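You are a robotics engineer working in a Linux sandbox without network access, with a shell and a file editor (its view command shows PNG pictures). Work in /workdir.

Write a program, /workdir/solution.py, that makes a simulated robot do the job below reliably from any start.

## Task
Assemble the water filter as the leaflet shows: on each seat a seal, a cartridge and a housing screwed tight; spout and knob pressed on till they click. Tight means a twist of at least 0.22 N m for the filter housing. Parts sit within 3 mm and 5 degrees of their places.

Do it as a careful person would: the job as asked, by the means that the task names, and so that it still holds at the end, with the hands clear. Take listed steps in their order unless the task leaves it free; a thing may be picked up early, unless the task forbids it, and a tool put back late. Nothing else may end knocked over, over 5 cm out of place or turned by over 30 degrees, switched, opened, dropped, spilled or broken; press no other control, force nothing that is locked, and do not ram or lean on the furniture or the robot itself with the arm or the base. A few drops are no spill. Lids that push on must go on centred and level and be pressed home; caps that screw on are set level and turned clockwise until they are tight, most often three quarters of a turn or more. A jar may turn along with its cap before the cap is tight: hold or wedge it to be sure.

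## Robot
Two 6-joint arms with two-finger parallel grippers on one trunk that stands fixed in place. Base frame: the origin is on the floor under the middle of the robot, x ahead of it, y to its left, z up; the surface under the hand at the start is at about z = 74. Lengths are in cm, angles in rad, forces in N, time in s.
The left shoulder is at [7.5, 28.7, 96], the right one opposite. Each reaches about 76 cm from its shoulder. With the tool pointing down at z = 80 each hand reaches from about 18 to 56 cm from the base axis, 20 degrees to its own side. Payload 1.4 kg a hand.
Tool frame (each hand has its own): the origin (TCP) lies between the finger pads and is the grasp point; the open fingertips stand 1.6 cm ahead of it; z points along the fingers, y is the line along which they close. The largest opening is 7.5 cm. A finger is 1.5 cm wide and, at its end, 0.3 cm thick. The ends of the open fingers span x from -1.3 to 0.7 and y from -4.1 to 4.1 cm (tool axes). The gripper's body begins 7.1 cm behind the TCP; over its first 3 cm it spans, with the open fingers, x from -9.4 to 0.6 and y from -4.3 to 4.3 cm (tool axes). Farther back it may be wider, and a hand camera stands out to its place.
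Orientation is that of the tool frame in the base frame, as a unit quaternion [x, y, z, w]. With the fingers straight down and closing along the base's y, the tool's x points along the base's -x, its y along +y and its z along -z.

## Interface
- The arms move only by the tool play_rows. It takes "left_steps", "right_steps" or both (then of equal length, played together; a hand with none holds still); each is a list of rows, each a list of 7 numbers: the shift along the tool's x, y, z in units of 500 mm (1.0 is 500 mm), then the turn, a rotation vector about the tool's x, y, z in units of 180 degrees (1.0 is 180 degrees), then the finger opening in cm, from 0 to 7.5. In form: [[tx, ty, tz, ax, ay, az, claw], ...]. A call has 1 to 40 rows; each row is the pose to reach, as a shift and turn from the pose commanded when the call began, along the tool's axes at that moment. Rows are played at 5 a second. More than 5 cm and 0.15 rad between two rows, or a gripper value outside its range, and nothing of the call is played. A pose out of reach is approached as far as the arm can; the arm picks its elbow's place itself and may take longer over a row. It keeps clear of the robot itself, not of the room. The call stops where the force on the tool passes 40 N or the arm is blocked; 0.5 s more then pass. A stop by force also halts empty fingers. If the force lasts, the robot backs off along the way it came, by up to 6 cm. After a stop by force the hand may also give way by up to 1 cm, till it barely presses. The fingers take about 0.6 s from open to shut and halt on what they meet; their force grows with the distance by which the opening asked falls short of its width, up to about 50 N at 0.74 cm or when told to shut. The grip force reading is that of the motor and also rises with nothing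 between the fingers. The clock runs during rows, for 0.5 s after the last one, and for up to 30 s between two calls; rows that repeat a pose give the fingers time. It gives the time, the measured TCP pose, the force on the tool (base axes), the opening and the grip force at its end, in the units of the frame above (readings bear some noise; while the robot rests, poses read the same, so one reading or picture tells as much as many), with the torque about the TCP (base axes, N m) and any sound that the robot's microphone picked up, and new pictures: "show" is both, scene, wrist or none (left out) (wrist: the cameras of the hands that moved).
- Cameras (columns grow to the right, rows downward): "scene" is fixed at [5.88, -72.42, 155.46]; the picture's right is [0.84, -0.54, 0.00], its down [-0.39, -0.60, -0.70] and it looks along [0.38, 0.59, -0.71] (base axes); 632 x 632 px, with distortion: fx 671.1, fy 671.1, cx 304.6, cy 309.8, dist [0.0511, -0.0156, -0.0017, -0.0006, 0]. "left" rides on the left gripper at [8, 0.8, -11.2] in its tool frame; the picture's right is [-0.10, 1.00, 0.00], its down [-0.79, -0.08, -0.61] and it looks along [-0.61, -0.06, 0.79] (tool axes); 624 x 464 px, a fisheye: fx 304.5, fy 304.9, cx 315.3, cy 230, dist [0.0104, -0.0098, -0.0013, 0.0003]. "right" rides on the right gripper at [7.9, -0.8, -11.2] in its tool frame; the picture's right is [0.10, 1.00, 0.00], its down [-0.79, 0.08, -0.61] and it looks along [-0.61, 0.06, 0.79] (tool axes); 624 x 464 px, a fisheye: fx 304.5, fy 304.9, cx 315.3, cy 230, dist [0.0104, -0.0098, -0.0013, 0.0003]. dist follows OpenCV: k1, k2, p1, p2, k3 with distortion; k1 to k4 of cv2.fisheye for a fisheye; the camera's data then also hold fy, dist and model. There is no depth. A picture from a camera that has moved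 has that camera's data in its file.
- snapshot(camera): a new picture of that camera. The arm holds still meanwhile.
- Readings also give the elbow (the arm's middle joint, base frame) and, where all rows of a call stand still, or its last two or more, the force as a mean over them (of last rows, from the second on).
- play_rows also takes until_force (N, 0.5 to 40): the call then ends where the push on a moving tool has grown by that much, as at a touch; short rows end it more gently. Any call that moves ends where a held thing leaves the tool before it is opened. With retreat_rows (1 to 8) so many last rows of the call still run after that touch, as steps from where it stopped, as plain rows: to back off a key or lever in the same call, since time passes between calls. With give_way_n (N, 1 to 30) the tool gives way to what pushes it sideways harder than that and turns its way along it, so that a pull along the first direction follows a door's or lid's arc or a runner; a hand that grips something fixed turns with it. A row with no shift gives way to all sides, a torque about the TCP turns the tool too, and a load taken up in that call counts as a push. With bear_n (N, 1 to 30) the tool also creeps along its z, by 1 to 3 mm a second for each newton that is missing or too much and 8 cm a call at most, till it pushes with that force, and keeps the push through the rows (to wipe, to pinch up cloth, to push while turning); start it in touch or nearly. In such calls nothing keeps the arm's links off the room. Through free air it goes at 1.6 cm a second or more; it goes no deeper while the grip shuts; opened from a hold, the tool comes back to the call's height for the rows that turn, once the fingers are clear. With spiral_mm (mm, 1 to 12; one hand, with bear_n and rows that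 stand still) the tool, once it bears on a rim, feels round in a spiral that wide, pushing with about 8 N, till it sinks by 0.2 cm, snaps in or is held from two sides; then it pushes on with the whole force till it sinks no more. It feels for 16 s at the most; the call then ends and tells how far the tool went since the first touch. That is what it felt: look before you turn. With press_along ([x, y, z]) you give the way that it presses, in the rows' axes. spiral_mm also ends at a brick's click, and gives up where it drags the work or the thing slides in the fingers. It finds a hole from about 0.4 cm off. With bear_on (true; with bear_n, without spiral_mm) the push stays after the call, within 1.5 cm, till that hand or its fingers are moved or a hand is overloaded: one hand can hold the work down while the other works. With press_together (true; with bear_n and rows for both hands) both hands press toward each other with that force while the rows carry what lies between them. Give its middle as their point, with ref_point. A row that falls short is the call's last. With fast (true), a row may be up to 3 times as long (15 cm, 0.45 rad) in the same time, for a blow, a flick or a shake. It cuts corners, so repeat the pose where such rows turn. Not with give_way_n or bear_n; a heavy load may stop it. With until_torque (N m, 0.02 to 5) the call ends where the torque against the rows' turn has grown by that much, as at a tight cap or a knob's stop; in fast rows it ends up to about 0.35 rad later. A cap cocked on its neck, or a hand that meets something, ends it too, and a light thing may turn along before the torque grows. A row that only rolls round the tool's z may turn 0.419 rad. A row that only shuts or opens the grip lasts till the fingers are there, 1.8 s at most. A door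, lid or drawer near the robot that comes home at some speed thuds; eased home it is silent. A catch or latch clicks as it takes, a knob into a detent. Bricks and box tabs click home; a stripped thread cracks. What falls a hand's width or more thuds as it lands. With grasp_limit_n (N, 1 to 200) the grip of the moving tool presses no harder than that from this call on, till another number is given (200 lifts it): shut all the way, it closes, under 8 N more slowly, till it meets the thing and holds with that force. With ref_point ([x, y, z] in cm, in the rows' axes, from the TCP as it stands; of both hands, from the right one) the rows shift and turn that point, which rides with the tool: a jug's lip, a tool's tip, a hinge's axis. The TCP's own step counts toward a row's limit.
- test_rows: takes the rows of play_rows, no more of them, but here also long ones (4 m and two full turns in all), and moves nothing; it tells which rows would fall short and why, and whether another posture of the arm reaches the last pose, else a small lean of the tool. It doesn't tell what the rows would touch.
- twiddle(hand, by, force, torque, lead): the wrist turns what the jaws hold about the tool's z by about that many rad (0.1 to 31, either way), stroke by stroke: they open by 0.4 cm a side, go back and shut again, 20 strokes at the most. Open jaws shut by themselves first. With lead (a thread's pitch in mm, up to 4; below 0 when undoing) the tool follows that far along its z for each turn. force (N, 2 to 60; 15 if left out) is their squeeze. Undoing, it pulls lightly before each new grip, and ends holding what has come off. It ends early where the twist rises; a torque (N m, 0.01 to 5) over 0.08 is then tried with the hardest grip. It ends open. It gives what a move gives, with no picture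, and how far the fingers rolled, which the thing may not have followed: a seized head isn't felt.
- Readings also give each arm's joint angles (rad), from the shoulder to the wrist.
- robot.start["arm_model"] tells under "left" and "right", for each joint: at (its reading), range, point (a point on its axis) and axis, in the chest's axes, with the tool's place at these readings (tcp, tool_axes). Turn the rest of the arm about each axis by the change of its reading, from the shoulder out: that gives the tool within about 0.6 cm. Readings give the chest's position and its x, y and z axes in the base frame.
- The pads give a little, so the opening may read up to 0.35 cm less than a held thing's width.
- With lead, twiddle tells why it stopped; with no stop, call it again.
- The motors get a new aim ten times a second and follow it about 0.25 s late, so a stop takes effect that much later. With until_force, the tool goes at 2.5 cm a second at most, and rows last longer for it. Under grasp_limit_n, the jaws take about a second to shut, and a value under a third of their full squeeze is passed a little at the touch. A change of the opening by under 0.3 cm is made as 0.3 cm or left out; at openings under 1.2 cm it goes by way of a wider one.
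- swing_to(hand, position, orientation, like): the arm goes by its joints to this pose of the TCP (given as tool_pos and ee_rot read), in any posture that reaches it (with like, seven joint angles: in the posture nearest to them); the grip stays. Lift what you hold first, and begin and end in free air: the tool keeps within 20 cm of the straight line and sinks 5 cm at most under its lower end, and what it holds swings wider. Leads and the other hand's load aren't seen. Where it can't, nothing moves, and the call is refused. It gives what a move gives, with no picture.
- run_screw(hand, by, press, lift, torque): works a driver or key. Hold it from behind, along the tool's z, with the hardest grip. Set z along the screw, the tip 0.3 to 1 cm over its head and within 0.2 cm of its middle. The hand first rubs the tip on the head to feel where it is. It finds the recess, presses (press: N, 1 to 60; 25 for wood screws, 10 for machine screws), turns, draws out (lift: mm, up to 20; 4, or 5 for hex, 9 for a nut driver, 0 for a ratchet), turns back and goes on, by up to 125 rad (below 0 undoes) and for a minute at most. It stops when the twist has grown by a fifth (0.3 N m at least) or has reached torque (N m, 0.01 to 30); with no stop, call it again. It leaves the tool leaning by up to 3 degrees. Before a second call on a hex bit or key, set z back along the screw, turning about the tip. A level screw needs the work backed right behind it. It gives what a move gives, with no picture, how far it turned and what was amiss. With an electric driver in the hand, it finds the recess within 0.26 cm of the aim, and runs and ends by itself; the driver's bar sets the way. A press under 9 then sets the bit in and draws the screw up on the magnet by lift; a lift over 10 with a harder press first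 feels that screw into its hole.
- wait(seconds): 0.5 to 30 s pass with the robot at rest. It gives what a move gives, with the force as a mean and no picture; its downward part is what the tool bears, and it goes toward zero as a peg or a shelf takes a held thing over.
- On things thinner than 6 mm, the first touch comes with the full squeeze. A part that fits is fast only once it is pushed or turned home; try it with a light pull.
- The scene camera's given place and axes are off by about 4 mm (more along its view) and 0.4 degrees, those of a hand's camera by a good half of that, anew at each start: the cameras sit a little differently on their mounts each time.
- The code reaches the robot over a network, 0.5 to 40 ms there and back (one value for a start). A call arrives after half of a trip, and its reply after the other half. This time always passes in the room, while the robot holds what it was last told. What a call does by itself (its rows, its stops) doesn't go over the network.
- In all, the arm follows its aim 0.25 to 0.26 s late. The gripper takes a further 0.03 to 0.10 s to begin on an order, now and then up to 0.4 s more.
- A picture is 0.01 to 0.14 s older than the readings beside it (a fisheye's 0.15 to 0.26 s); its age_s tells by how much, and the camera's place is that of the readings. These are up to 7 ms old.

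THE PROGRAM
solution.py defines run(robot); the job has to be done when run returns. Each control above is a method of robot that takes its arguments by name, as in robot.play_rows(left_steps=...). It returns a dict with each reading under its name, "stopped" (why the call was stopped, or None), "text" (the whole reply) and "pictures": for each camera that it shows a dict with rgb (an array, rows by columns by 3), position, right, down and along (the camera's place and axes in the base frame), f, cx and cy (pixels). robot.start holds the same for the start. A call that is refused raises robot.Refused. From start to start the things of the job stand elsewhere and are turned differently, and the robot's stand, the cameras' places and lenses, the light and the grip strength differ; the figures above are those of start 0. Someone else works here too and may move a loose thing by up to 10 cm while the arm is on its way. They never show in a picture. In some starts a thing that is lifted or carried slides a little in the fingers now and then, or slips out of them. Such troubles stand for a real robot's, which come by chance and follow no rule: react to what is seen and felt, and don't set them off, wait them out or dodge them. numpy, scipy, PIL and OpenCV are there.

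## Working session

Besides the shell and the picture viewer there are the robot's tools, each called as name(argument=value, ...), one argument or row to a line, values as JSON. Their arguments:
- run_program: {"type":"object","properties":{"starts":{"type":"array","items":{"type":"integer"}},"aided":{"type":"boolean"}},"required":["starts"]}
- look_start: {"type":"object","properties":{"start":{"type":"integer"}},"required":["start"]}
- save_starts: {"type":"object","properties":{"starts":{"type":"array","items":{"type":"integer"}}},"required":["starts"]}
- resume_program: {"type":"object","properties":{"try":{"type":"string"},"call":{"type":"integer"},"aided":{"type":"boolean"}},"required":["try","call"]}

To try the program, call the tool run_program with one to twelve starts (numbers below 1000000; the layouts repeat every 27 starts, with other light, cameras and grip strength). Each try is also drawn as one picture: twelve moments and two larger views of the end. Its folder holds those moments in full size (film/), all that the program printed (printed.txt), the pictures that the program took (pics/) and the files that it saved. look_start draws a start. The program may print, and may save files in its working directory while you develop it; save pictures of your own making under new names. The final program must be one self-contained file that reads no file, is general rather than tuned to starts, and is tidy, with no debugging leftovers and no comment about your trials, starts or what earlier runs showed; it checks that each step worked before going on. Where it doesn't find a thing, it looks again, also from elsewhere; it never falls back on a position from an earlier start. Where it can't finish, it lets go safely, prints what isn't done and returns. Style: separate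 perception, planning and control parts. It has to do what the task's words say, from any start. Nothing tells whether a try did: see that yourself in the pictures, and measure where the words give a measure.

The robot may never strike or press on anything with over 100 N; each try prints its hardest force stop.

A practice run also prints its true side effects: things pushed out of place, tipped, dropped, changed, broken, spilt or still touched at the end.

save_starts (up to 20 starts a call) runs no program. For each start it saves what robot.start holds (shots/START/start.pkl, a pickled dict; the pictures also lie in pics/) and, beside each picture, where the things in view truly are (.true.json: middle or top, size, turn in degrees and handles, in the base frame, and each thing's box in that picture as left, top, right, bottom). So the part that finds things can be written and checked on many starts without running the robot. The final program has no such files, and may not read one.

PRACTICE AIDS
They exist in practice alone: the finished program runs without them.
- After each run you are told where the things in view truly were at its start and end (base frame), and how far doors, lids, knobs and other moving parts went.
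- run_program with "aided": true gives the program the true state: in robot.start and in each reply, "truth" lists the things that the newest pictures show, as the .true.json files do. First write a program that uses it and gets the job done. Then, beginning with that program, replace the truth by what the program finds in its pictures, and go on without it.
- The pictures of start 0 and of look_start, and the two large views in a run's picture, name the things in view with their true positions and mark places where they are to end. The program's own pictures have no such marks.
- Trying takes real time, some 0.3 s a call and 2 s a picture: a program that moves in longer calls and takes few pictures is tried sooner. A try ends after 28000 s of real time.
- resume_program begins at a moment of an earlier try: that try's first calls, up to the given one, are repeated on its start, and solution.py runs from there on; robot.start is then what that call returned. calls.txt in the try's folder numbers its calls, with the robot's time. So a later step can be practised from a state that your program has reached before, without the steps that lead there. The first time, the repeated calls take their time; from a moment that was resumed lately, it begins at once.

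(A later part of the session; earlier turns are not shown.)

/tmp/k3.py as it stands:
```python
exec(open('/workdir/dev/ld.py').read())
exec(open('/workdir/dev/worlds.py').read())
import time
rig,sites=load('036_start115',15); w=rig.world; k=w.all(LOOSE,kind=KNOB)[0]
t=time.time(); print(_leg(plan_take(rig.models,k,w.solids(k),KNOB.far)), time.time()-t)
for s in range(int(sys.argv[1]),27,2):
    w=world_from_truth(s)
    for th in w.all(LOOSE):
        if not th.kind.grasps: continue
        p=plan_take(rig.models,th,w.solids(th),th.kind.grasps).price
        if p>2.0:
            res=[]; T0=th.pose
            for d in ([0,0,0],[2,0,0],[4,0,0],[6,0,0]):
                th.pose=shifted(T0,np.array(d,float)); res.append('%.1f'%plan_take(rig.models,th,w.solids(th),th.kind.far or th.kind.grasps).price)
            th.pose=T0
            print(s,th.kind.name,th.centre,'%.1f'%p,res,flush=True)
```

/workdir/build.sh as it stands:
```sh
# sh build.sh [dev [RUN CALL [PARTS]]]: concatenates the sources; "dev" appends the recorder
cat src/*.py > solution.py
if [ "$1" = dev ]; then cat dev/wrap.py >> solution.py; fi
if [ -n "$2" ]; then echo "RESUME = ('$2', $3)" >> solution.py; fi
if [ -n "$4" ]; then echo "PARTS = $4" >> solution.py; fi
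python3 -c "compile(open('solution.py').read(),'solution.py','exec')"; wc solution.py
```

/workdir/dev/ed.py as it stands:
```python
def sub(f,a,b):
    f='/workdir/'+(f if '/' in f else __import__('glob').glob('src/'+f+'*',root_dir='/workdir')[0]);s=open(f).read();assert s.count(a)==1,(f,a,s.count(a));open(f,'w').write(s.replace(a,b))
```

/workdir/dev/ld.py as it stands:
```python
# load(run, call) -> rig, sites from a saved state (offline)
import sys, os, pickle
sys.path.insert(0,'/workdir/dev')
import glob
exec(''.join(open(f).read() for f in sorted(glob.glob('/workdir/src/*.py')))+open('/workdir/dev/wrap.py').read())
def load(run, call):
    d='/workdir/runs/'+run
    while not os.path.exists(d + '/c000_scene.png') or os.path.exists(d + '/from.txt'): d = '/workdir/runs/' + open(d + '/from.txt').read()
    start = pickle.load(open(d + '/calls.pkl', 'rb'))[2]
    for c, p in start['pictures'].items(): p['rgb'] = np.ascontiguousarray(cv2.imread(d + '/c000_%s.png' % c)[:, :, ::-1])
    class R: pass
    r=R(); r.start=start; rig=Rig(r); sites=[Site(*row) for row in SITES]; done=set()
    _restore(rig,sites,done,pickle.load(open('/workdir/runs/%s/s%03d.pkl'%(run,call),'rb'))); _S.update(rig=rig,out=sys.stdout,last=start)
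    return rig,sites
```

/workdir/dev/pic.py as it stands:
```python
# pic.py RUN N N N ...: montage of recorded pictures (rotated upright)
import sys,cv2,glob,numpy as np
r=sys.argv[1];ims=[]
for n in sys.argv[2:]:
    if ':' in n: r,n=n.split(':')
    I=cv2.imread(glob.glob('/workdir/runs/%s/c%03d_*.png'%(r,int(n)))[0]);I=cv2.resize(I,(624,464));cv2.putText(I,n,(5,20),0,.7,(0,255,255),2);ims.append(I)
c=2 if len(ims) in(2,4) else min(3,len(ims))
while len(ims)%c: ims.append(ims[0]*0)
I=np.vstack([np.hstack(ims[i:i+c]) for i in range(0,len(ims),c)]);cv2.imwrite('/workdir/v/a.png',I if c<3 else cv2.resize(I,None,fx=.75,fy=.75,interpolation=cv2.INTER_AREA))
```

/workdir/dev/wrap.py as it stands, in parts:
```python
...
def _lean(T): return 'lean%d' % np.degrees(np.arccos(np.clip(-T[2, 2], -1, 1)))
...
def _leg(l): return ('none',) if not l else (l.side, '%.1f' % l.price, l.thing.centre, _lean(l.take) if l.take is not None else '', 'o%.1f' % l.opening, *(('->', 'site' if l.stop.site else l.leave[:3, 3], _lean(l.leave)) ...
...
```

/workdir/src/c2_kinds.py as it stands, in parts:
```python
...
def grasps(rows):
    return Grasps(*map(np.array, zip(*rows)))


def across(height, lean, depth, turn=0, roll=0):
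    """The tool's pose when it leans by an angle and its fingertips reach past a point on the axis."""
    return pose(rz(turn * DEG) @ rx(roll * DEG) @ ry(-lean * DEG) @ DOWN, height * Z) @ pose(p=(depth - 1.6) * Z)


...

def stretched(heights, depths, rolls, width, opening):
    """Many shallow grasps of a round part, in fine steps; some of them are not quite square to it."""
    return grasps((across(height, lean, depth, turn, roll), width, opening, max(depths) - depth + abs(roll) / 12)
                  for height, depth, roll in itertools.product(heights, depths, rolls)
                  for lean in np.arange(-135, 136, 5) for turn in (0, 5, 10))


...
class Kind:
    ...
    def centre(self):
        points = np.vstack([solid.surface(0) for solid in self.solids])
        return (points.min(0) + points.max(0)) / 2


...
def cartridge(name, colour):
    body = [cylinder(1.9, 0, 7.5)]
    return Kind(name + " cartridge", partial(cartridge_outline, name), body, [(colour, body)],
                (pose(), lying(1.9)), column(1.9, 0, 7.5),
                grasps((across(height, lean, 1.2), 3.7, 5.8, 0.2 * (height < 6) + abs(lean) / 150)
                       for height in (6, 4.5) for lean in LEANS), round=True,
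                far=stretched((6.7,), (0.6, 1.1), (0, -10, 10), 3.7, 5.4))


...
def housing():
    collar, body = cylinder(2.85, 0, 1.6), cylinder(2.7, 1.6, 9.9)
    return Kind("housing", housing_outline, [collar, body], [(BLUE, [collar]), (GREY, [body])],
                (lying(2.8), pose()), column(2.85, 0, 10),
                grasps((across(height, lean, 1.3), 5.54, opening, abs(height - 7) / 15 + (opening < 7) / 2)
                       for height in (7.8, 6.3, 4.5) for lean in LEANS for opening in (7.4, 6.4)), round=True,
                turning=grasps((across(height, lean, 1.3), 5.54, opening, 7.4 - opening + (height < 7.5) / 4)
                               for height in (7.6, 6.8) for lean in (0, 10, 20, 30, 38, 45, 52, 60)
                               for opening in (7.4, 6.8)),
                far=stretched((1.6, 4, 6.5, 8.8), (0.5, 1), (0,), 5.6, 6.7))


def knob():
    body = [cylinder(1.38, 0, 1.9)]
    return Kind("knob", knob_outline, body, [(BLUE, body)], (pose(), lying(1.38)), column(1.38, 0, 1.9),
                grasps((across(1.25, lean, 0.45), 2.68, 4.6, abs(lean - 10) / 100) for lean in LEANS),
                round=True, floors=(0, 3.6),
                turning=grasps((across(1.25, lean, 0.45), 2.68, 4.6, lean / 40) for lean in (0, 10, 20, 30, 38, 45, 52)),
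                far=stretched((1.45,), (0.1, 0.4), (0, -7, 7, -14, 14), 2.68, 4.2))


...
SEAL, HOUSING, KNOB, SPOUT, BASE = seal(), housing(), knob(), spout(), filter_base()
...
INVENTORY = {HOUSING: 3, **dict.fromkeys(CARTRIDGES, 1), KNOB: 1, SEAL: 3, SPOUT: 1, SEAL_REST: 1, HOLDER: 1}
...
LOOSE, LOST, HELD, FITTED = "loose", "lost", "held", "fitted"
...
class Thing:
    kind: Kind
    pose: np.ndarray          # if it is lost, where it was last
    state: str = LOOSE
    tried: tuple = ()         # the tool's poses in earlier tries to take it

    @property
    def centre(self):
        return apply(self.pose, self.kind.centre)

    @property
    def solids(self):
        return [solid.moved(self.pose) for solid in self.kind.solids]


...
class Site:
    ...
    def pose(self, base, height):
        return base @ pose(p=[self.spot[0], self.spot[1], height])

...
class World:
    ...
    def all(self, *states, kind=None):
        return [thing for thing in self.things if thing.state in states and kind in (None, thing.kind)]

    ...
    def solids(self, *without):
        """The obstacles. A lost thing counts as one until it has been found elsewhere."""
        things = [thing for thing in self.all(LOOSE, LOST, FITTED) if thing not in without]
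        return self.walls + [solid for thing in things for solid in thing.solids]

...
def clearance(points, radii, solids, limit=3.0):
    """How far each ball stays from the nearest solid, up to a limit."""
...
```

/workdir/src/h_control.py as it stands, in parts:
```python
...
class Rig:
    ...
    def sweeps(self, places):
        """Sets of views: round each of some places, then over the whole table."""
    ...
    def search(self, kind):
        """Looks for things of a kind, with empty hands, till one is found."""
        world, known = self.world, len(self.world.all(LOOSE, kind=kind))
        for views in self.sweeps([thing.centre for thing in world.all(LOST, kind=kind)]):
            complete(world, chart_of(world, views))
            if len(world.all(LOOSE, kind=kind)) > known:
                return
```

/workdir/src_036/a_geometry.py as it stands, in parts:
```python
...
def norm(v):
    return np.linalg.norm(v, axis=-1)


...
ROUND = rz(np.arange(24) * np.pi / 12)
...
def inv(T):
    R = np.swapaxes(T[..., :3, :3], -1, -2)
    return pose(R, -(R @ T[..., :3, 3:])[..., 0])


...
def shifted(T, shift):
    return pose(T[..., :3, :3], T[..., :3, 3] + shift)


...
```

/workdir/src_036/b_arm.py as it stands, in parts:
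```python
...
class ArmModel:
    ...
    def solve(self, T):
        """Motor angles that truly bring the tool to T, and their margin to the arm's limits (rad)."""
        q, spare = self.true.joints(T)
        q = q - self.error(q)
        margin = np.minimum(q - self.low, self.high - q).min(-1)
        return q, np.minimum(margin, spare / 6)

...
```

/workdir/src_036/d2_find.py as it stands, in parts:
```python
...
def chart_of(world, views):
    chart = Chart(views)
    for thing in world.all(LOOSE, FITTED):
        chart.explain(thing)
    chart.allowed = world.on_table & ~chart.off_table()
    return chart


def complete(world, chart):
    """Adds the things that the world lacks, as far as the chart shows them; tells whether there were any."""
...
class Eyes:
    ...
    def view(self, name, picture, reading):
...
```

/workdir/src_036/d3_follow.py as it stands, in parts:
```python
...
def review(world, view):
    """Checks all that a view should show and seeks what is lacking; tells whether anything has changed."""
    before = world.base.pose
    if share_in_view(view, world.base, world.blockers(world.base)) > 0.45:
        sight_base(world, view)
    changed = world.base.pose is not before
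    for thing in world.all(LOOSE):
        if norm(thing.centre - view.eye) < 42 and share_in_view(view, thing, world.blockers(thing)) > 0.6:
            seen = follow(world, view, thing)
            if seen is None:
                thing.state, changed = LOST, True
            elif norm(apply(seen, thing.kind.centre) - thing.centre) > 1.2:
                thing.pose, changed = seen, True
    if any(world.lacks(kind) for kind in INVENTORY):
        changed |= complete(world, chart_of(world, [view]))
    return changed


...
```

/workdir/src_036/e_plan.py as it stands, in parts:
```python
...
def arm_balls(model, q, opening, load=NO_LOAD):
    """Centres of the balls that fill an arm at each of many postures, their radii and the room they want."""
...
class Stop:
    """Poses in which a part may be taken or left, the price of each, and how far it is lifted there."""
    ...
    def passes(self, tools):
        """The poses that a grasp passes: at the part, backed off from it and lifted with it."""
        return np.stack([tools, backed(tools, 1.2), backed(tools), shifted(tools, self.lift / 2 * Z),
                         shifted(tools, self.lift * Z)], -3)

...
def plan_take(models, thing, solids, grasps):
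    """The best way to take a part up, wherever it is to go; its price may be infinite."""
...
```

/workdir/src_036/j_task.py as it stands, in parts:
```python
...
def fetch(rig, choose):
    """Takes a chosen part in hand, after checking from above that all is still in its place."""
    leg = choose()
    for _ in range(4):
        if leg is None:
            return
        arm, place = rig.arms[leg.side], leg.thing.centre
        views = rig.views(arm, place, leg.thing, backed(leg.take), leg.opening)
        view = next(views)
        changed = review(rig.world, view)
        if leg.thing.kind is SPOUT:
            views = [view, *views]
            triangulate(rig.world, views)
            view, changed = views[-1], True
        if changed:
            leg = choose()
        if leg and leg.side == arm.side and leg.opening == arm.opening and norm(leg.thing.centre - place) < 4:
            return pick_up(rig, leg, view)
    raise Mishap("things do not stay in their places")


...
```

```bash
cd /workdir; cat > /tmp/k2.py <<'EOF'
exec(open('/workdir/dev/ld.py').read())
rig,sites=load('036_start116',12); w=rig.world; k=max(w.all(LOOSE,kind=HOUSING),key=lambda t:t.centre[0]); m=rig.models['right']
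S=w.solids(k); print(k.pose[:3,3], k.pose[:3,2])
st=Stop(k.pose[None],slack=.2)
for height,depth,roll in itertools.product((8.8,9.3),(.5,.1),(0,10,-10,20,-20)):
    G=grasps((across(height,l,depth,t,roll),5.6,6.7,0) for l in np.arange(-135,136,2.5) for t in (0,5,10))
    tools=((k.pose@pose(ROUND))@G.poses[:,None]).reshape(-1,4,4)
    tools=tools[(-tools[:,2,2]>-.02)&(abs(tools[:,2,1])<.65)]
    q,mg=m.solve(st.passes(tools)); mga=mg.min(-1)
    ok=np.flatnonzero(mga>-.3)
    pts,rad,room=arm_balls(m,q[ok],6.7); cl=clearance(pts,rad,S,1.6); c=cl.min((-1,-2))
    out=[]
    for need in (0.0,0.3,0.6):
        s=np.flatnonzero(c>need)
        if len(s): b=s[mga[ok][s].argmax()]; out.append('%s askew%.2f m%s c%.2f(%d)'%(_lean(tools[ok][b]),tools[ok][b][2,1],mg[ok][b][[0,4]],c[b],cl[b].min(0).argmin()))
    print(height,depth,roll,out)
EOF
python3 /tmp/k2.py
```

```text
[ 82.87 -17.01  76.52] [-0.98  0.19  0.  ]
8.8 0.5 0 ['lean48 askew0.50 m[-0.08 -0.1 ] c0.11(35)', 'lean45 askew0.42 m[-0.18 -0.21] c0.35(35)', 'lean44 askew0.26 m[-0.26 -0.3 ] c0.68(89)']
8.8 0.5 10 ['lean51 askew0.42 m[0.06 0.04] c0.02(89)', 'lean49 askew0.34 m[-0.04 -0.07] c0.36(85)', 'lean46 askew0.26 m[-0.14 -0.18] c0.71(85)']
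8.8 0.5 -10 ['lean45 askew0.49 m[-0.1  -0.13] c0.14(35)', 'lean43 askew0.42 m[-0.2  -0.24] c0.36(35)']
8.8 0.5 20 ['lean52 askew0.00 m[0.15 0.13] c0.07(89)', 'lean51 askew-0.16 m[0.07 0.05] c0.36(89)', 'lean49 askew0.00 m[ 0.01 -0.02] c0.64(89)']
8.8 0.5 -20 ['lean45 askew0.54 m[-0.01 -0.04] c0.00(35)', 'lean43 askew0.40 m[-0.22 -0.27] c0.39(85)']
8.8 0.1 0 ['lean52 askew0.57 m[0.2  0.19] c0.11(35)', 'lean48 askew0.50 m[-0.03 -0.05] c0.37(35)', 'lean45 askew0.42 m[-0.13 -0.17] c0.63(35)']
8.8 0.1 10 ['lean55 askew0.57 m[0.14 0.14] c0.11(35)', 'lean52 askew0.49 m[0.06 0.05] c0.36(35)', 'lean49 askew0.34 m[ 0.01 -0.02] c0.60(85)']
8.8 0.1 -10 ['lean49 askew0.56 m[0.16 0.15] c0.05(89)', 'lean43 askew0.42 m[-0.16 -0.2 ] c0.65(35)', 'lean43 askew0.42 m[-0.16 -0.2 ] c0.65(35)']
8.8 0.1 20 ['lean54 askew0.08 m[0.31 0.29] c0.04(85)', 'lean53 askew-0.08 m[0.23 0.21] c0.33(89)', 'lean51 askew0.16 m[0.13 0.11] c0.63(85)']
8.8 0.1 -20 ['lean49 askew0.60 m[0.31 0.3 ] c0.05(35)', 'lean46 askew0.47 m[ 0.02 -0.01] c0.33(85)', 'lean43 askew0.40 m[-0.18 -0.23] c0.68(85)']
9.3 0.5 0 ['lean50 askew0.50 m[0.14 0.12] c0.10(35)', 'lean45 askew0.42 m[-0.1  -0.13] c0.36(35)', 'lean44 askew0.26 m[-0.18 -0.22] c0.62(89)']
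9.3 0.5 10 ['lean51 askew0.42 m[0.14 0.12] c0.02(89)', 'lean49 askew0.42 m[-0.   -0.03] c0.37(35)', 'lean46 askew0.26 m[-0.07 -0.1 ] c0.64(85)']
9.3 0.5 -10 ['lean45 askew0.49 m[-0.02 -0.05] c0.14(35)', 'lean43 askew0.42 m[-0.13 -0.16] c0.38(35)', 'lean42 askew0.34 m[-0.24 -0.28] c0.61(35)']
9.3 0.5 20 ['lean55 askew-0.24 m[0.3 0.3] c0.08(89)', 'lean54 askew-0.32 m[0.2  0.19] c0.41(89)', 'lean50 askew-0.08 m[0.12 0.09] c0.61(89)']
9.3 0.5 -20 ['lean45 askew0.54 m[0.07 0.04] c0.01(35)', 'lean43 askew0.40 m[-0.15 -0.19] c0.42(85)']
9.3 0.1 0 ['lean52 askew0.50 m[0.31 0.3 ] c0.18(89)', 'lean50 askew0.50 m[0.19 0.17] c0.36(35)', 'lean45 askew0.42 m[-0.05 -0.09] c0.64(35)']
9.3 0.1 10 ['lean55 askew0.57 m[0.22 0.22] c0.11(35)', 'lean52 askew0.49 m[0.14 0.13] c0.36(35)', 'lean49 askew0.42 m[0.05 0.02] c0.63(35)']
9.3 0.1 -10 ['lean49 askew0.56 m[0.24 0.22] c0.08(85)', 'lean45 askew0.49 m[ 0.03 -0.01] c0.41(89)', 'lean43 askew0.42 m[-0.08 -0.12] c0.67(35)']
9.3 0.1 20 ['lean61 askew0.24 m[0.68 0.7 ] c0.12(87)', 'lean57 askew-0.32 m[0.38 0.38] c0.36(84)', 'lean53 askew-0.08 m[0.31 0.29] c0.62(85)']
9.3 0.1 -20 ['lean53 askew0.60 m[0.53 0.53] c0.02(35)', 'lean46 askew0.47 m[0.1  0.07] c0.35(85)', 'lean43 askew0.40 m[-0.11 -0.15] c0.73(35)']
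```

```bash
cd /workdir; cat > /tmp/e2.py <<'EOF'
exec(open('/workdir/dev/ed.py').read())
sub('c2_','def stretched(heights, depths, rolls, width, opening):','def stretched(heights, depths, width, opening, rolls=(0,)):')
sub('c2_','stretched((6.7,), (0.6, 1.1), (0, -10, 10), 3.7, 5.4)','stretched((6.7,), (0.2, 0.6, 1.1), 3.7, 5.4)')
sub('c2_','stretched((1.6, 4, 6.5, 8.8), (0.5, 1), (0,), 5.6, 6.7)','stretched((1.6, 4, 6.5, 8.8, 9.1), (0.15, 0.5, 1), 5.6, 6.7)')
sub('c2_','stretched((1.45,), (0.1, 0.4), (0, -7, 7, -14, 14), 2.68, 4.2)','stretched((1.45,), (0.1, 0.4), 2.68, 4.2, (0, -7, 7, -14, 14))')
sub('c2_','max(depths) - depth + abs(roll) / 12)','(max(depths) - depth) * 1.5 + abs(roll) / 12)')
EOF
python3 /tmp/e2.py; grep -n "def stretched" -A6 src/c2_kinds.py; (python3 /tmp/k3.py 0 > /tmp/k3a.txt 2>&1 & python3 /tmp/k3.py 1 > /tmp/k3b.txt 2>&1; wait); cat /tmp/k3a.txt /tmp/k3b.txt; cat allfake.sh
```

```text
87:def stretched(heights, depths, width, opening, rolls=(0,)):
88-    """Many shallow grasps of a round part, in fine steps; some of them are not quite square to it."""
89-    return grasps((across(height, lean, depth, turn, roll), width, opening, (max(depths) - depth) * 1.5 + abs(roll) / 12)
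90-                  for height, depth, roll in itertools.product(heights, depths, rolls)
91-                  for lean in np.arange(-135, 136, 5) for turn in (0, 5, 10))
92-
93-
('left', '1.8', array([73.67, 17.87, 74.75]), 'lean56', 'o4.2') 0.288480281829834
8 housing [ 77.25 -15.71  76.8 ] inf ['2.3', 'inf', 'inf', 'inf']
10 spout [ 72.92 -21.21  75.2 ] 2.5 ['3.0', '3.0', '3.3', '4.4']
('left', '1.8', array([73.67, 17.87, 74.75]), 'lean56', 'o4.2') 0.30066347122192383
1 spout [ 69.22 -17.2   75.  ] 2.2 ['2.2', '2.7', 'inf', 'inf']
5 housing [71.05 -9.39 76.8 ] inf ['1.2', '1.7', '2.6', 'inf']
7 knob [72.6  18.   74.95] inf ['1.3', '1.6', 'inf', 'inf']
7 white cartridge [72.8   8.   77.75] inf ['0.6', '1.9', 'inf', 'inf']
export OMP_NUM_THREADS=1 OPENBLAS_NUM_THREADS=1
L="${@:-$(seq 0 26)}"
echo $L | tr ' ' '\n' | xargs -P 2 -I{} sh -c 'python3 dev/fake.py {} 2>&1 | grep -v "attempt [2-7]\|is assembled" | sed -E "s/ [0-9]+:(hook_seal|take_hold):-0\.[1-5]//g" | tr "\n" " " | cut -c1-420; echo' | grep .
```

```bash
cd /workdir; cat > /tmp/k4.py <<'EOF'
exec(open('/workdir/dev/ld.py').read())
rig,sites=load('036_start116',12); w=rig.world; k=max(w.all(LOOSE,kind=HOUSING),key=lambda t:t.centre[0])
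T0=k.pose
for d in (-1,-.5,0,.5,1,1.5):
    k.pose=shifted(T0,d*X); l=plan_take(rig.models,k,w.solids(k),HOUSING.far); print(d,_leg(l),(inv(k.pose)@l.take@pose(p=1.6*Z))[:3,3])
EOF
python3 /tmp/k4.py
```

```text
-1 ('right', '2.0', array([ 77.01, -16.09,  76.54]), 'lean50', 'o6.7') [ 0.09 -0.07  9.  ]
-0.5 ('right', '2.3', array([ 77.51, -16.09,  76.54]), 'lean50', 'o6.7') [ 0.09 -0.07  9.  ]
0 ('right', '2.9', array([ 78.01, -16.09,  76.54]), 'lean50', 'o6.7') [ 0.09 -0.07  9.  ]
0.5 ('right', '4.2', array([ 78.51, -16.09,  76.54]), 'lean53', 'o6.7') [ 0.09 -0.07  9.  ]
1 ('left', 'inf', array([ 79.01, -16.09,  76.54]), 'lean135', 'o6.7') [-0.11 -0.    1.71]
1.5 ('left', 'inf', array([ 79.51, -16.09,  76.54]), 'lean135', 'o6.7') [-0.11 -0.    1.71]
```

```bash
cd /workdir; cat > /tmp/e2.py <<'EOF'
exec(open('/workdir/dev/ed.py').read())
sub('c2_','''    return grasps((across(height, lean, depth, turn, roll), width, opening, (max(depths) - depth) * 1.5 + abs(roll) / 12)
''','''    return grasps((across(height, lean, depth, turn, roll), width, opening,
                   3 * (max(depths) - depth) ** 2 + abs(roll) / 12)
''')
EOF
python3 /tmp/e2.py; python3 /tmp/k4.py; ls runs/036_start116/s0*.pkl runs/036_start115/s0*.pkl | head; sh build.sh dev 036_start116 12 0
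```

```text
-1 ('right', '2.0', array([ 77.01, -16.09,  76.54]), 'lean48', 'o6.7') [ 0.33 -0.19  8.78]
-0.5 ('right', '3.0', array([ 77.51, -16.09,  76.54]), 'lean49', 'o6.7') [ 0.32 -0.15  8.75]
0 ('right', '3.8', array([ 78.01, -16.09,  76.54]), 'lean50', 'o6.7') [ 0.09 -0.07  9.  ]
0.5 ('right', '5.1', array([ 78.51, -16.09,  76.54]), 'lean53', 'o6.7') [ 0.09 -0.07  9.  ]
1 ('left', 'inf', array([ 79.01, -16.09,  76.54]), 'lean135', 'o6.7') [-0.11 -0.    1.71]
1.5 ('left', 'inf', array([ 79.51, -16.09,  76.54]), 'lean135', 'o6.7') [-0.11 -0.    1.71]
runs/036_start115/s015.pkl
runs/036_start115/s028.pkl
runs/036_start115/s029.pkl
runs/036_start115/s041.pkl
runs/036_start115/s042.pkl
runs/036_start115/s054.pkl
runs/036_start115/s055.pkl
runs/036_start115/s092.pkl
runs/036_start116/s012.pkl
runs/036_start116/s026.pkl
  2842  17790 137934 solution.py
```

resume_program(
  try="036_start116",
  call=12,
  aided=true,
)

```text
start 116: the program ran to its end; ended at 74 s after 11 calls; force stops 0; side effects: none; picture: runs/039_start116/film.png
truly, at the start (base frame, cm): water filter base middle [60.9, -1.4, 77.3], turned 86.0 degrees; sealing ring middle [44.6, 5.0, 75.8], turned -98.0 degrees; white sediment cartridge middle [63.8, 32.4, 77.8], turned -100.0 degrees; sealing ring middle [43.4, -3.4, 75.8], turned -98.0 degrees; black carbon cartridge middle [68.8, 24.2, 77.8], turned 56.0 degrees; sealing ring middle [42.0, -11.5, 75.8], turned -98.0 degrees; orange mineral cartridge middle [48.5, 28.1, 77.8], turned 30.0 degrees; filter housing middle [77.2, -15.7, 76.8], turned 170.0 degrees; filter housing middle [44.2, -49.1, 76.8], turned 135.0 degrees; filter housing middle [48.0, -39.4, 76.8], turned 156.0 degrees; swivel spout middle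 [43.6, -21.9, 75.9], turned 167.0 degrees; tap knob middle [55.7, 25.3, 74.9], turned -71.0 degrees; seal rest middle [43.4, -3.4, 74.8], turned -98.0 degrees
truly, at the end (base frame, cm): water filter base middle [60.9, -1.4, 77.3], turned 86.0 degrees; sealing ring middle [44.6, 5.0, 75.8], turned -98.0 degrees; white sediment cartridge middle [63.8, 32.4, 77.8], turned -100.0 degrees; sealing ring middle [43.4, -3.4, 75.8], turned -98.0 degrees; black carbon cartridge middle [68.8, 24.2, 77.8], turned 56.0 degrees; sealing ring middle [42.0, -11.5, 75.8], turned -98.0 degrees; orange mineral cartridge middle [48.5, 28.1, 77.8], turned 30.0 degrees; filter housing middle [54.4, -25.8, 79.0], turned -77.0 degrees; filter housing middle [44.2, -49.1, 76.8], turned 135.0 degrees; filter housing middle [48.0, -39.4, 76.8], turned 156.0 degrees; swivel spout middle [43.6, -21.9, 75.9], turned 167.0 degrees; tap knob middle [55.7, 25.3, 74.9], turned -71.0 degrees; spout holder middle [66.5, -34.0, 75.5], turned -90.0 degrees; seal rest middle [43.4, -3.4, 74.8], turned -98.0 degrees
```

```bash
cd /workdir; cut -c1-170 runs/039_start116/out.txt; sh build.sh dev 036_start115 15 0
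```

```text
 12 base [61.18 -0.67 74.5] 85.8 [0, 0] lacks []
 12 bring_forward
 12  plan_rescue housing right 3.8 [78.01 -16.09 76.54] lean50 o6.7 
 14  pick_up t43
 14   follow housing [-0.54 0.16 0.13] 0.94/1.00  
 15   follow housing [-0.31 -0.01 0.23] 0.83/1.00  
 17   shut w5.43 of 5.6 
 18   fit_held [-0.05 -0.06 -0.2] 0.0 0.73/0.93 0.72/0.93 0.67/0.88 w5.43 
 18  plan_rest right 0.0 [76.57 -16.27 79.87]  o6.7 -> [53.78 -26.8 83.99] lean50 
 19  fit_held [0.02 -0.02 -0.03] 0.0 0.92/0.93 w5.43 
 19  set_down t62
 20   fit_held [0.02 -0. 0.01] 0.0 0.91/0.93 w5.43 
 21   let_go lag [0.15 0.09 0.58]
 23 end t74 cpu3
  2842  17790 137934 solution.py
```

resume_program(
  try="036_start115",
  call=15,
  aided=true,
)

```text
start 115: the program ran to its end; ended at 96 s after 12 calls; force stops 0; side effects: none; picture: runs/040_start115/film.png
truly, at the start (base frame, cm): water filter base middle [55.8, 12.8, 77.3], turned -89.0 degrees; sealing ring middle [36.7, 13.0, 75.8], turned -90.0 degrees; white sediment cartridge middle [72.8, 8.0, 77.8], turned -124.0 degrees; sealing ring middle [36.7, 4.5, 75.8], turned -90.0 degrees; black carbon cartridge middle [60.0, 36.8, 77.8], turned 25.0 degrees; sealing ring middle [36.8, -4.0, 75.8], turned -90.0 degrees; orange mineral cartridge middle [33.1, 33.8, 77.8], turned 147.0 degrees; filter housing middle [49.3, -30.9, 76.8], turned -68.0 degrees; filter housing middle [37.1, -17.3, 76.8], turned 46.0 degrees; filter housing middle [50.0, -18.9, 76.8], turned 5.0 degrees; swivel spout middle [62.9, -17.9, 75.8], turned 152.0 degrees; tap knob middle [72.6, 18.0, 74.9], turned 51.0 degrees; seal rest middle [36.7, 4.5, 74.8], turned -90.0 degrees
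truly, at the end (base frame, cm): water filter base middle [55.8, 12.8, 77.3], turned -89.0 degrees; sealing ring middle [36.7, 13.0, 75.8], turned -90.0 degrees; white sediment cartridge middle [73.8, 13.7, 77.8], turned -123.0 degrees; sealing ring middle [36.7, 4.5, 75.8], turned -90.0 degrees; black carbon cartridge middle [60.0, 36.8, 77.8], turned 25.0 degrees; sealing ring middle [36.8, -4.0, 75.8], turned -90.0 degrees; orange mineral cartridge middle [33.1, 33.8, 77.8], turned 147.0 degrees; filter housing middle [49.3, -30.9, 76.8], turned -68.0 degrees; filter housing middle [37.1, -17.3, 76.8], turned 46.0 degrees; filter housing middle [50.0, -18.9, 76.8], turned 5.0 degrees; swivel spout middle [62.9, -17.9, 75.8], turned 152.0 degrees; tap knob middle [37.1, 63.6, 74.9], turned 77.0 degrees
```

```bash
cd /workdir; cut -c1-170 runs/040_start115/out.txt; python3 dev/pic.py 040_start115 18 21 23 24
```

```text
 15 base [56.81 11.73 74.5] -89.7 [0, 0] lacks ['white cartridge']
 15 bring_forward
 15  plan_rescue knob left 1.8 [73.67 17.87 74.75] lean56 o4.2 
 17  sight_base [0.1 -0.05 0.01] 0.2 0.98/0.58 0.94/0.56  
 17  pick_up t62
 17   follow knob [0.27 -0.11 -0.15] 1.00/1.00  
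 18   follow knob [-0.07 0.15 0.24] 0.92/1.00  
 20   shut w2.70 of 2.68 
 21   fit_held [0.13 0.06 0.09] 0.0 0.50/0.77 w2.70 
 21  plan_rest left 0.2 [73.81 18.01 78.37]  o4.2 -> [37.09 64.1 76.39] lean56 
 22  fit_held [-0.05 0.03 -0.04] 0.0 0.67/0.75 w2.70 
 22  add white cartridge [29.91 -47.13 75.93] | T [73.8 13.7 77.8] tilt 0 yaw -123 
 22  review CHANGED [] 
 22  plan_rest left 0.2 [29.95 64.24 86.92]  o4.2 -> [37.08 64.09 76.32] lean56 
 23  fit_held [0.01 0.03 0.01] 0.0 0.69/0.75 w2.70 
 23  set_down t86
 24   fit_held [0.01 0.01 0.01] 0.0 0.50/0.77 w2.70 
 25   let_go lag [0.15 0.08 0.46]
 27 end t96 cpu3
```

View /workdir/v/a.png

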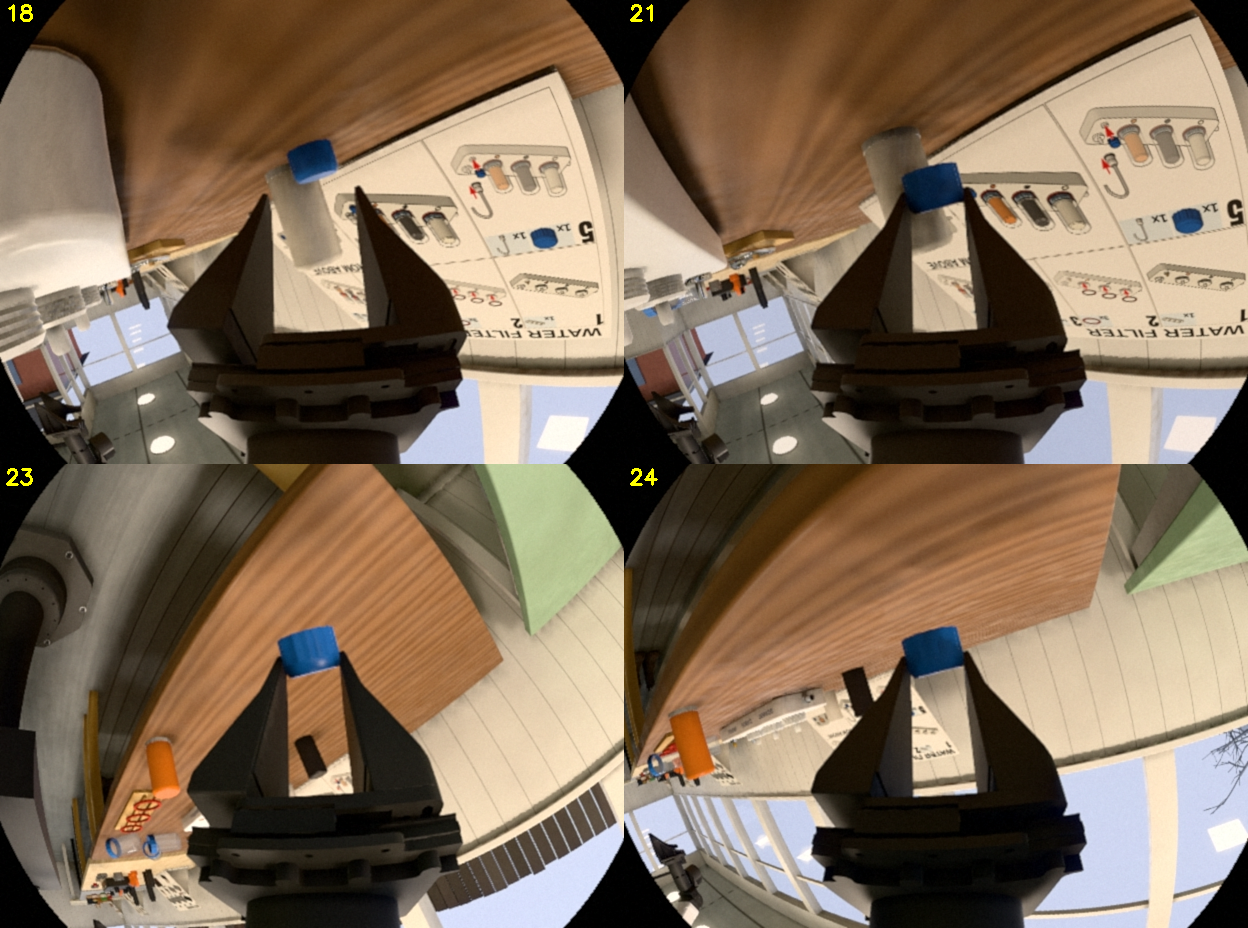

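```bash
cd /workdir; cat src/d2_find.py
```

```text
# ======================================================================================
# Perception: finding and following the things
# ======================================================================================

WOOD_RGB = np.array([140.0, 100, 68])
HANDS = {"left": 1, "right": -1}


class Chart:
    """The table from above: for each colour and height, the share of the views that show it there."""

    def __init__(self, views, centre=(55, 0), half=(45, 70), cell=0.5):
        self.views, self.cell = views, cell
        x, y = [c + np.arange(-h, h + cell / 2, cell) for c, h in zip(centre, half)]
        self.points = np.stack(np.meshgrid(x, y, [TABLE], indexing="ij"), -1)[:, :, 0]
        self.labels = [view.colours() for view in views]
        self.allowed = np.ones(self.points.shape[:2], bool)
        self.in_reach = norm(abs(self.points[..., :2]) - [7.5, 28.7]) < 78
        self.pixels = {}

    def share(self, colour, height):
        level = round(2 * height) / 2
        if level not in self.pixels:
            self.pixels[level] = [np.int16(np.clip(view.project(self.points + level * Z).round(), -1, 9999))
                                  for view in self.views]
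        labels = np.array([cv2.remap(image, pixels, None, cv2.INTER_NEAREST)
                           for image, pixels in zip(self.labels, self.pixels[level])])
        return np.float32((labels & colour > 0).sum(0) / ((labels > 0).sum(0) + min(0.1 * len(labels), 0.5)))

    def explain(self, thing):
        """Takes a known thing out of the views, so that it is neither found again nor in the way."""
        if thing.kind in (SEAL_REST, HOLDER):
            return
        hulls = [solid.surface(0.3) for solid in thing.solids]
        kept = {SEAL: 0, BASE: RED | BLUE}.get(thing.kind, RED)       # a seal or the knob may lie on it
        for view, labels in zip(self.views, self.labels):
            labels[view.silhouette(hulls) & (labels & kept == 0)] = 0

    def disc(self, diameter):
        return cv2.getStructuringElement(cv2.MORPH_ELLIPSE, (int(diameter / self.cell) | 1,) * 2)

    def off_table(self):
        """The wide areas that are not table: floor, walls and the leaflet."""
        foreign = cv2.medianBlur(np.uint8(self.share(FOREIGN, 0) > 0.55), 5)
        return cv2.morphologyEx(foreign, cv2.MORPH_OPEN, np.ones((25, 25), np.uint8)) > 0

    def matcher(self, colour, solids):
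        """For any turn, a map of how well a coloured piece's section fits there and stands out from its surround."""
        height = np.mean([solid.frame[2, 3] for solid in solids])
        radius = max(norm(solid.surface(0)[:, :2]).max() for solid in solids)
        belt = max(1.2, max(solid.half[:2].min() for solid in solids) * 0.7)
        size = int((radius + belt + 1) / self.cell)
        steps = np.arange(-size, size + 1) * self.cell
        grid = np.stack(np.meshgrid(steps, steps, height + np.array([-0.4, 0, 0.4]), indexing="ij"), -1)
        distance = np.min([solid.distance(grid) for solid in solids], (0, 3))
        inside, around = [np.float32(m / m.sum()) for m in (distance < 0.12, (distance > 0.85) & (distance < 0.85 + belt))]
        share = self.share(colour, height)
        spill = share + 0.3 * (self.share(SEEN, height) == 0).astype(np.float32)
        share, spill = [cv2.GaussianBlur(m, (0, 0), (belt - 0.9) / 2 / self.cell) for m in (share, spill)]
        return lambda yaw: cv2.filter2D(share, -1, spun(inside, yaw)) - cv2.filter2D(spill, -1, spun(around, yaw))

    def candidates(self, kind, count):
        """The poses at rest that agree best with a kind's colours, and their scores."""
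        found = []
        for rest, floor in itertools.product(kind.rests, kind.floors):
            bonus = 0.12 * (kind in (KNOB, *CARTRIDGES) and rest[2, 2] > 0.9 and not floor)
            rest = shifted(rest, floor * Z - apply(rest, kind.centre) * [1, 1, 0])
            matchers = [self.matcher(colour, [solid.moved(rest) for solid in solids]) for colour, solids in kind.paints]
            for yaw in [0] if kind.round and rest[2, 2] > 0.9 else np.arange(0, 360, 10):
                score = self.allowed * self.in_reach * np.mean([matcher(yaw) for matcher in matchers], 0)
                for _ in range(2):
                    _, best, _, peak = cv2.minMaxLoc(score)
                    found.append((best + bonus * (best > 0.1), pose(rz(yaw * DEG), self.points[peak[::-1]]) @ rest))
                    cv2.circle(score, peak, int(3 / self.cell), 0, -1)
        chosen = []
        for score, T in sorted(found, key=lambda f: -f[0]):
            if len(chosen) < count and score > 0.12 and not any(alike(kind, T, other) for _, other in chosen):
                chosen.append((score, T))
        return [(score, T) for score, T in chosen if score > chosen[0][0] - 0.25]


def spun(pattern, degrees):
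    middle = (len(pattern) - 1) / 2
    return cv2.warpAffine(pattern, cv2.getRotationMatrix2D((middle, middle), float(degrees), 1), pattern.shape)


def alike(kind, A, B):
    shift = apply(A, kind.centre) - apply(B, kind.centre)
    angle = angle_between(A[:3, 2], B[:3, 2]) if kind.round else gap(A, B)[1]
    return norm(shift[:2]) < (6 if kind is BASE else 2) and abs(shift[2]) < 0.7 and angle < 25 * DEG


def fit_resting(view, kind, guess, blockers, search=0.0):
    """The pose of a thing that lies near a guess, after a coarse search as far as asked."""
    frame = pose(p=apply(guess, kind.centre))
    pixel = norm(frame[:3, 3] - view.eye) / view.f
    if search:
        swing = 0 if kind.round and abs(guess[2, 2]) > 0.9 else 0.14
        step = max(4 * pixel, search / 7)
        poses = variations(guess, frame, (0, 0, swing, search, search, 0), (1, 1, 0.07, step, step, 1))
        guess = best_of(view, kind.outline, guess, poses, step / pixel)[0]
        frame = pose(p=apply(guess, kind.centre))
    tilt = 0.08 if kind is SPOUT else 0.015
    widths = (9, 6, 4, 3, 2) if pixel < 0.09 else (6, 4, 3, 2)
    return fit_pose(view, kind.outline, guess, (tilt, tilt, 0.15, 0.8, 0.8, 0.3), widths, frame, blockers)


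def share_in_view(view, thing, blockers):
    points = thing.kind.outline(apply(inv(thing.pose), view.eye)).moved(thing.pose).points
    return (view.shows(points) & ~hidden(points, view.eye, blockers)).mean()


def rests_under_seals(world):
    """Likely poses of the seal rest, with scores: the seals lie along it, one of them on its middle."""
    places = [seal.pose[:3, 3] for seal in world.all(LOOSE, kind=SEAL)]
    return [(0.4, pose(rz(heading(b - a)), [a[0], a[1], TABLE])) for a, b in itertools.permutations(places, 2)]


def find(world, chart, kind):
    """The best supported thing of a kind that the views show besides the known things, if any."""
    best, least = None, 0.8
    guesses = chart.candidates(kind, 8 if kind is SPOUT else 4)
    for score, guess in guesses + (rests_under_seals(world) if kind is SEAL_REST else []):
        thing = Thing(kind, guess)
        blockers = world.blockers(thing)
        sharpness = [share_in_view(view, thing, blockers) ** 2 * view.f / norm(thing.centre - view.eye)
                     for view in chart.views]
        fits = [fit_resting(chart.views[i], kind, guess, blockers) for i in np.argsort(sharpness)[::-1][:3]]
        fits = [fit for fit in fits if fit.in_view > 0.3]
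        if fits:
            centres = np.array([apply(fit.pose, kind.centre) for fit in fits])
            scatter = norm(centres - np.median(centres, 0))
            merit = score + np.mean([fit.support for fit in fits]) - 0.15 * scatter.mean()
            fit = fits[np.argmax([fit.support for fit in fits] - 0.2 * scatter)]
            twin = any(alike(kind, fit.pose, other.pose) for other in world.all(LOOSE, FITTED, kind=kind))
            if merit > least and fit.support > kind.sure and not twin:
                best, least = Thing(kind, fit.pose), merit
    return best


def chart_of(world, views):
    chart = Chart(views)
    for thing in world.all(LOOSE, FITTED):
        chart.explain(thing)
    chart.allowed = world.on_table & ~chart.off_table()
    return chart


def complete(world, chart):
    """Adds the things that the world lacks, as far as the chart shows them; tells whether there were any."""
    added = False
    for kind in INVENTORY:
        while world.lacks(kind) and (thing := find(world, chart, kind)):
            world.add(thing)
            chart.explain(thing)
            added = True
    return added


def map_table(world, chart):
    """Notes where the leaflet stands and how far the table reaches."""
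    world.on_table, beyond = chart.allowed, chart.points[~chart.allowed]
    beyond = beyond[(beyond[:, 0] > world.base.pose[0, 3]) & (abs(beyond[:, 1]) < 45)]
    if len(beyond):
        foot = beyond[beyond[:, 0] < beyond[:, 0].min() + 7]
        leaflet = box((0, 12), (foot[:, 1].min() - 1, foot[:, 1].max() + 1), (0, 32))
        world.walls = FURNITURE + [leaflet.moved(pose(ry(15 * DEG), [foot[:, 0].min(), 0, TABLE]))]
    foreign = cv2.morphologyEx(np.uint8(chart.share(FOREIGN, 0) > 0.55), cv2.MORPH_OPEN, chart.disc(3))
    world.table = chart.points[::4, ::4][cv2.dilate(foreign, chart.disc(13))[::4, ::4] == 0]


def levelled(base):
    return pose(rz(heading(base[:3, 0])), [base[0, 3], base[1, 3], BASE_LEVEL])


def fit_base(view, guess, blockers, tilt, shift, width):
    """The filter base near a guess. Its near side shows two edges, so either may lead the way."""
    frame, spread, fits = pose(p=guess[:3, 3]), [tilt] * 3 + [shift] * 3, []
    for outline, reach in itertools.product((base_body_outline, deck_outline), (width, width / 2)):
        rough = fit_pose(view, outline, guess, spread, (reach, 0.7 * reach, 5), frame, blockers).pose
        fits.append(fit_pose(view, base_outline, guess, spread, (6, 4, 3, 2), frame,
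                             [*blockers, *Thing(BASE, rough).solids[1:]], rough))
        if fits[-1].support > 0.9:
            break
    return max(fits, key=lambda fit: fit.support)


def find_base(view, near, radius, blockers=()):
    """The filter base within some distance of a place, in a view whose camera may be several degrees off."""
    chart = Chart([view], near[:2], (radius + 22, radius + 22), 1.0)
    chart.allowed = norm(chart.points[..., :2] - near[:2]) < radius
    best = None
    for _, guess in chart.candidates(BASE, 4):
        fit = fit_base(view, guess, blockers, 0.06, 2.0, 18)
        if fit.in_view > 0.4 and fit.support > (best.support if best else 0.75):
            best = fit
        if best and best.support > 0.9:
            break
    return best


def first_sight(models, views, scene):
    """Finds the filter base and notes each arm's sightings of it; gives its place and the doubt in it, or None."""
    chart = Chart(views + [scene], cell=1.0)
    chart.allowed = abs(chart.points[..., 1]) < 45
    for _, guess in chart.candidates(BASE, 6):
        fits = {view: fit for view in views if (fit := find_base(view, guess[:3, 3], 10))}
        if len(fits) > 1:
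            break
    else:
        return None
    base = levelled(max(fits.values(), key=lambda fit: fit.support * fit.in_view).pose)
    for view, fit in fits.items():
        if gap(fit.pose, base)[1] < 0.4:
            note_sighting(models[view.side], view, fit)
    base = calibrate(list(models.values()), base, 10)
    for view in views:
        view.camera = models[view.side].camera(view.joints)
        if view not in fits:
            note_sighting(models[view.side], view, fit_base(view, base, (), 0.03, 1.5, 14))
    fit = fit_base(scene, base, (), 0.02, 1.5, 16)
    if fit.support > 0.55 and fit.in_view > 0.5:
        ray = fit.pose[:3, 3] - scene.eye
        return levelled(shifted(fit.pose, ray / ray[2] * (BASE_LEVEL - fit.pose[2, 3]))), 0.6
    return base, 5


def note_sighting(model, view, fit):
    if fit.support > 0.8 and fit.in_view > 0.4:
        noise = np.linalg.inv(fit.information) + np.diag([0.003] * 3 + [0.12] * 3) ** 2
        model.sightings.append((view.joints, inv(view.camera) @ fit.pose, np.linalg.cholesky(np.linalg.inv(noise)).T))


def aim_scene(scene, base, blockers=()):
    """Shifts the scene camera to where it sees the filter base at its known place."""
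    fit = fit_base(scene, base, blockers, 0.005, 0.8, 12)
    if fit.support > 0.55 and fit.in_view > 0.3:
        scene.camera = shifted(scene.camera, base[:3, 3] - fit.pose[:3, 3])


def calibrate(models, anchor, doubt):
    """Fits the errors of the arms to their sightings of the filter base; gives its place near the anchor."""
    def placed(x):
        return shifted(anchor @ pose(rz(x[2] * DEG)), [x[0], x[1], 0])

    def residual(x):
        misses = [x[:3] / doubt]
        for model, parameters in zip(models, x[3:].reshape(len(models), -1)):
            model.set_parameters(parameters)
            misses += [(parameters - model.PRIOR) / model.SPREAD, model.misses(placed(x)).ravel()]
        return np.concatenate(misses)

    x = np.concatenate([np.zeros(3)] + [model.parameters for model in models])
    while True:
        x = gauss_newton(residual, x, 3)
        residual(x)
        sizes = [norm(model.misses(placed(x))) for model in models]
        worst = np.argmax([size.max(initial=0) for size in sizes])
        if sizes[worst].max(initial=0) < 8:
            return placed(x)
        del models[worst].sightings[np.argmax(sizes[worst])]


class Eyes:
    """Turns the robot's pictures into views, with each camera's colours and mount set right."""

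    def __init__(self, start, models):
        self.models, self.gains = models, {}
        for side, model in models.items():
            view = View(start["pictures"][side], model.mount)
            fit = fit_pose(view, partial(finger_outline, HANDS[side]), pose(), [0.005] * 3 + [0.25] * 3,
                           (14, 8, 5, 3, 2), view.camera)
            if fit.support > 0.6:
                model.mount = inv(fit.pose) @ model.mount

    def view(self, name, picture, reading):
        joints = {side: model.motor_state(reading) for side, model in self.models.items()}
        arms = [solid for side in SIDES if side != name for solid in arm_solids(self.models[side], joints[side])]
        if name in SIDES:
            model = self.models[name]
            tool = model.tool(joints[name])
            hulls = [apply(tool, hull) for hull in gripper_hulls(HANDS[name], reading[name + "_opening"])]
            view = View(picture, model.camera(joints[name]), gripper=hulls, arms=arms)
            view.side, view.joints, view.tool = name, joints[name], tool
        else:
            view = View(picture, camera_pose(picture), arms=arms)
        if name not in self.gains:
            self.gains[name] = wood_gain(view)
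        view.gain = self.gains[name]
        return view


def wood_gain(view):
    """The factors for red, green and blue that give the table its usual colour."""
    points = box_corners(np.arange(30, 70), np.arange(-45, 45), [TABLE])
    rgb = view.sample(view.rgb, view.project(points))[view.shows(points)] + 1.0
    wood = rgb[(abs(np.log(rgb[:, 0] / rgb[:, 1]) - 0.38) < 0.27) & (abs(np.log(rgb[:, 1] / rgb[:, 2]) - 0.5) < 0.42)]
    return np.float32(WOOD_RGB / np.median(wood, 0) if len(wood) > 50 else np.ones(3))
```

```bash
cd /workdir; grep -h "review CHANGED" runs/03[46]_start*/out.txt | sed 's/^[ 0-9]*//' | sort | uniq -c | sort -rn | head -20; cat > /tmp/e3.py <<'EOF'
exec(open('/workdir/dev/ed.py').read())
sub('d3_','''        changed |= complete(world, chart_of(world, [view]))
''','''        chart = chart_of(world, [view])
        chart.allowed &= norm(chart.points - view.eye) < 55       # farther off, one view is easily misled
        changed |= complete(world, chart)
''')
sub('c2_','''    tried: tuple = ()         # the tool's poses in earlier tries to take it
''','''    tried: tuple = ()         # the tool's poses in earlier tries to take it
    sought: bool = False      # whether it has been looked for since it was lost
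''')
sub('h_','''        world, known = self.world, len(self.world.all(LOOSE, kind=kind))
        for views in self.sweeps([thing.centre for thing in world.all(LOST, kind=kind)]):
            complete(world, chart_of(world, views))
            if len(world.all(LOOSE, kind=kind)) > known:
                return
''','''        world, known = self.world, len(self.world.all(LOOSE, kind=kind))
        for thing in world.all(LOST, kind=kind):
            thing.sought = True
        for views in self.sweeps([thing.centre for thing in world.all(LOST, kind=kind)]):
            complete(world, chart_of(world, views))
            if len(world.all(LOOSE, kind=kind)) > known:
                return

    def search_lost(self):
        """Looks for the parts that have gone from their places, so that none stands in the way unseen."""
        for kind in INVENTORY:
            if kind.grasps and not all(thing.sought for thing in self.world.all(LOST, kind=kind)):
                self.search(kind)
''')
sub('j_','''    leg = choose()
    for _ in range(4):''','''    rig.search_lost()
    leg = choose()
    for _ in range(4):''')
sub('j_','''        if changed:
            leg = choose()''','''        if changed:
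            rig.search_lost()
            leg = choose()''')
EOF
python3 /tmp/e3.py; sh build.sh dev; time sh allfake.sh
```

```text
     28 review CHANGED [] 
      1 review CHANGED ['white cartridge'] 
      1 review CHANGED ['seal'] 
      1 review CHANGED ['housing'] 
  2853  17861 138536 solution.py
layout 1 t1015 calls 340 pics 106 cpu 11 23:let_go:-0.1 38:let_go:-0.1 294:take_hold:-0.8 
layout 0 t1143 calls 383 pics 124 cpu 21 51:let_go:-0.1 242:set_on_neck:-0.6 
layout 2 t1056 calls 337 pics 118 cpu 21 23:let_go:-0.1 38:let_go:-0.1 51:let_go:-0.1 281:travel:-2.2 
layout 3 t1123 calls 410 pics 113 cpu 15 49:hook_seal:-0.6 
layout 4 t1140 calls 376 pics 128 cpu 28 23:let_go:-0.1 38:let_go:-0.1 323:set_down:-0.1 
layout 5 t1167 calls 402 pics 128 cpu 27 348:set_down:-0.1 
layout 6 t1052 calls 340 pics 113 cpu 14 23:let_go:-0.1 36:let_go:-0.1 51:let_go:-0.1 
layout 7 t1190 calls 396 pics 133 cpu 22 31:set_down:-0.1 45:let_go:-0.1 
layout 8 t1122 calls 401 pics 117 cpu 17 
layout 10 t1043 calls 353 pics 113 cpu 18 38:let_go:-0.1 299:set_down:-0.2 
layout 9 t1059 calls 344 pics 116 cpu 28 23:let_go:-0.1 38:let_go:-0.1 51:let_go:-0.1 
layout 11 t1121 calls 384 pics 122 cpu 18 51:let_go:-0.1 319:set_down:-0.2 
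layout 12 t1083 calls 341 pics 118 cpu 20 23:let_go:-0.1 36:let_go:-0.1 49:let_go:-0.1 
layout 13 t1043 calls 348 pics 113 cpu 19 23:let_go:-0.1 36:let_go:-0.1 51:let_go:-0.1 293:set_down:-0.6 294:let_go:-0.3 
layout 14 t1041 calls 327 pics 116 cpu 19 23:let_go:-0.1 36:let_go:-0.1 49:let_go:-0.1 
layout 16 t1037 calls 335 pics 118 cpu 17 23:let_go:-0.1 36:let_go:-0.1 49:let_go:-0.1 281:set_down:-0.1 
layout 15 t1089 calls 348 pics 123 cpu 28 23:let_go:-0.1 36:let_go:-0.1 49:let_go:-0.1 
layout 17 t1072 calls 357 pics 116 cpu 21 23:let_go:-0.1 36:let_go:-0.1 
layout 18 t1158 calls 413 pics 115 cpu 16 
layout 19 t1053 calls 326 pics 118 cpu 18 23:let_go:-0.1 36:let_go:-0.1 49:let_go:-0.1 
layout 20 t996 calls 327 pics 106 cpu 20 23:let_go:-0.1 38:let_go:-0.1 52:let_go:-0.1 
layout 21 t1049 calls 346 pics 116 cpu 19 23:let_go:-0.1 38:let_go:-0.1 51:let_go:-0.1 
layout 22 t1128 calls 378 pics 123 cpu 23 320:set_down:-0.3 
layout 23 t1028 calls 361 pics 110 cpu 16 328:set_down:-0.1 
layout 24 t998 calls 333 pics 106 cpu 11 23:let_go:-0.1 38:let_go:-0.1 52:let_go:-0.1 
layout 25 t1016 calls 353 pics 105 cpu 15 23:let_go:-0.1 319:set_down:-0.4 
layout 26 t1068 calls 342 pics 121 cpu 31 23:let_go:-0.1 36:let_go:-0.1 49:let_go:-0.1 215:set_down:-0.1 
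real	5m4.406s
user	8m42.493s
sys	0m33.613s
```

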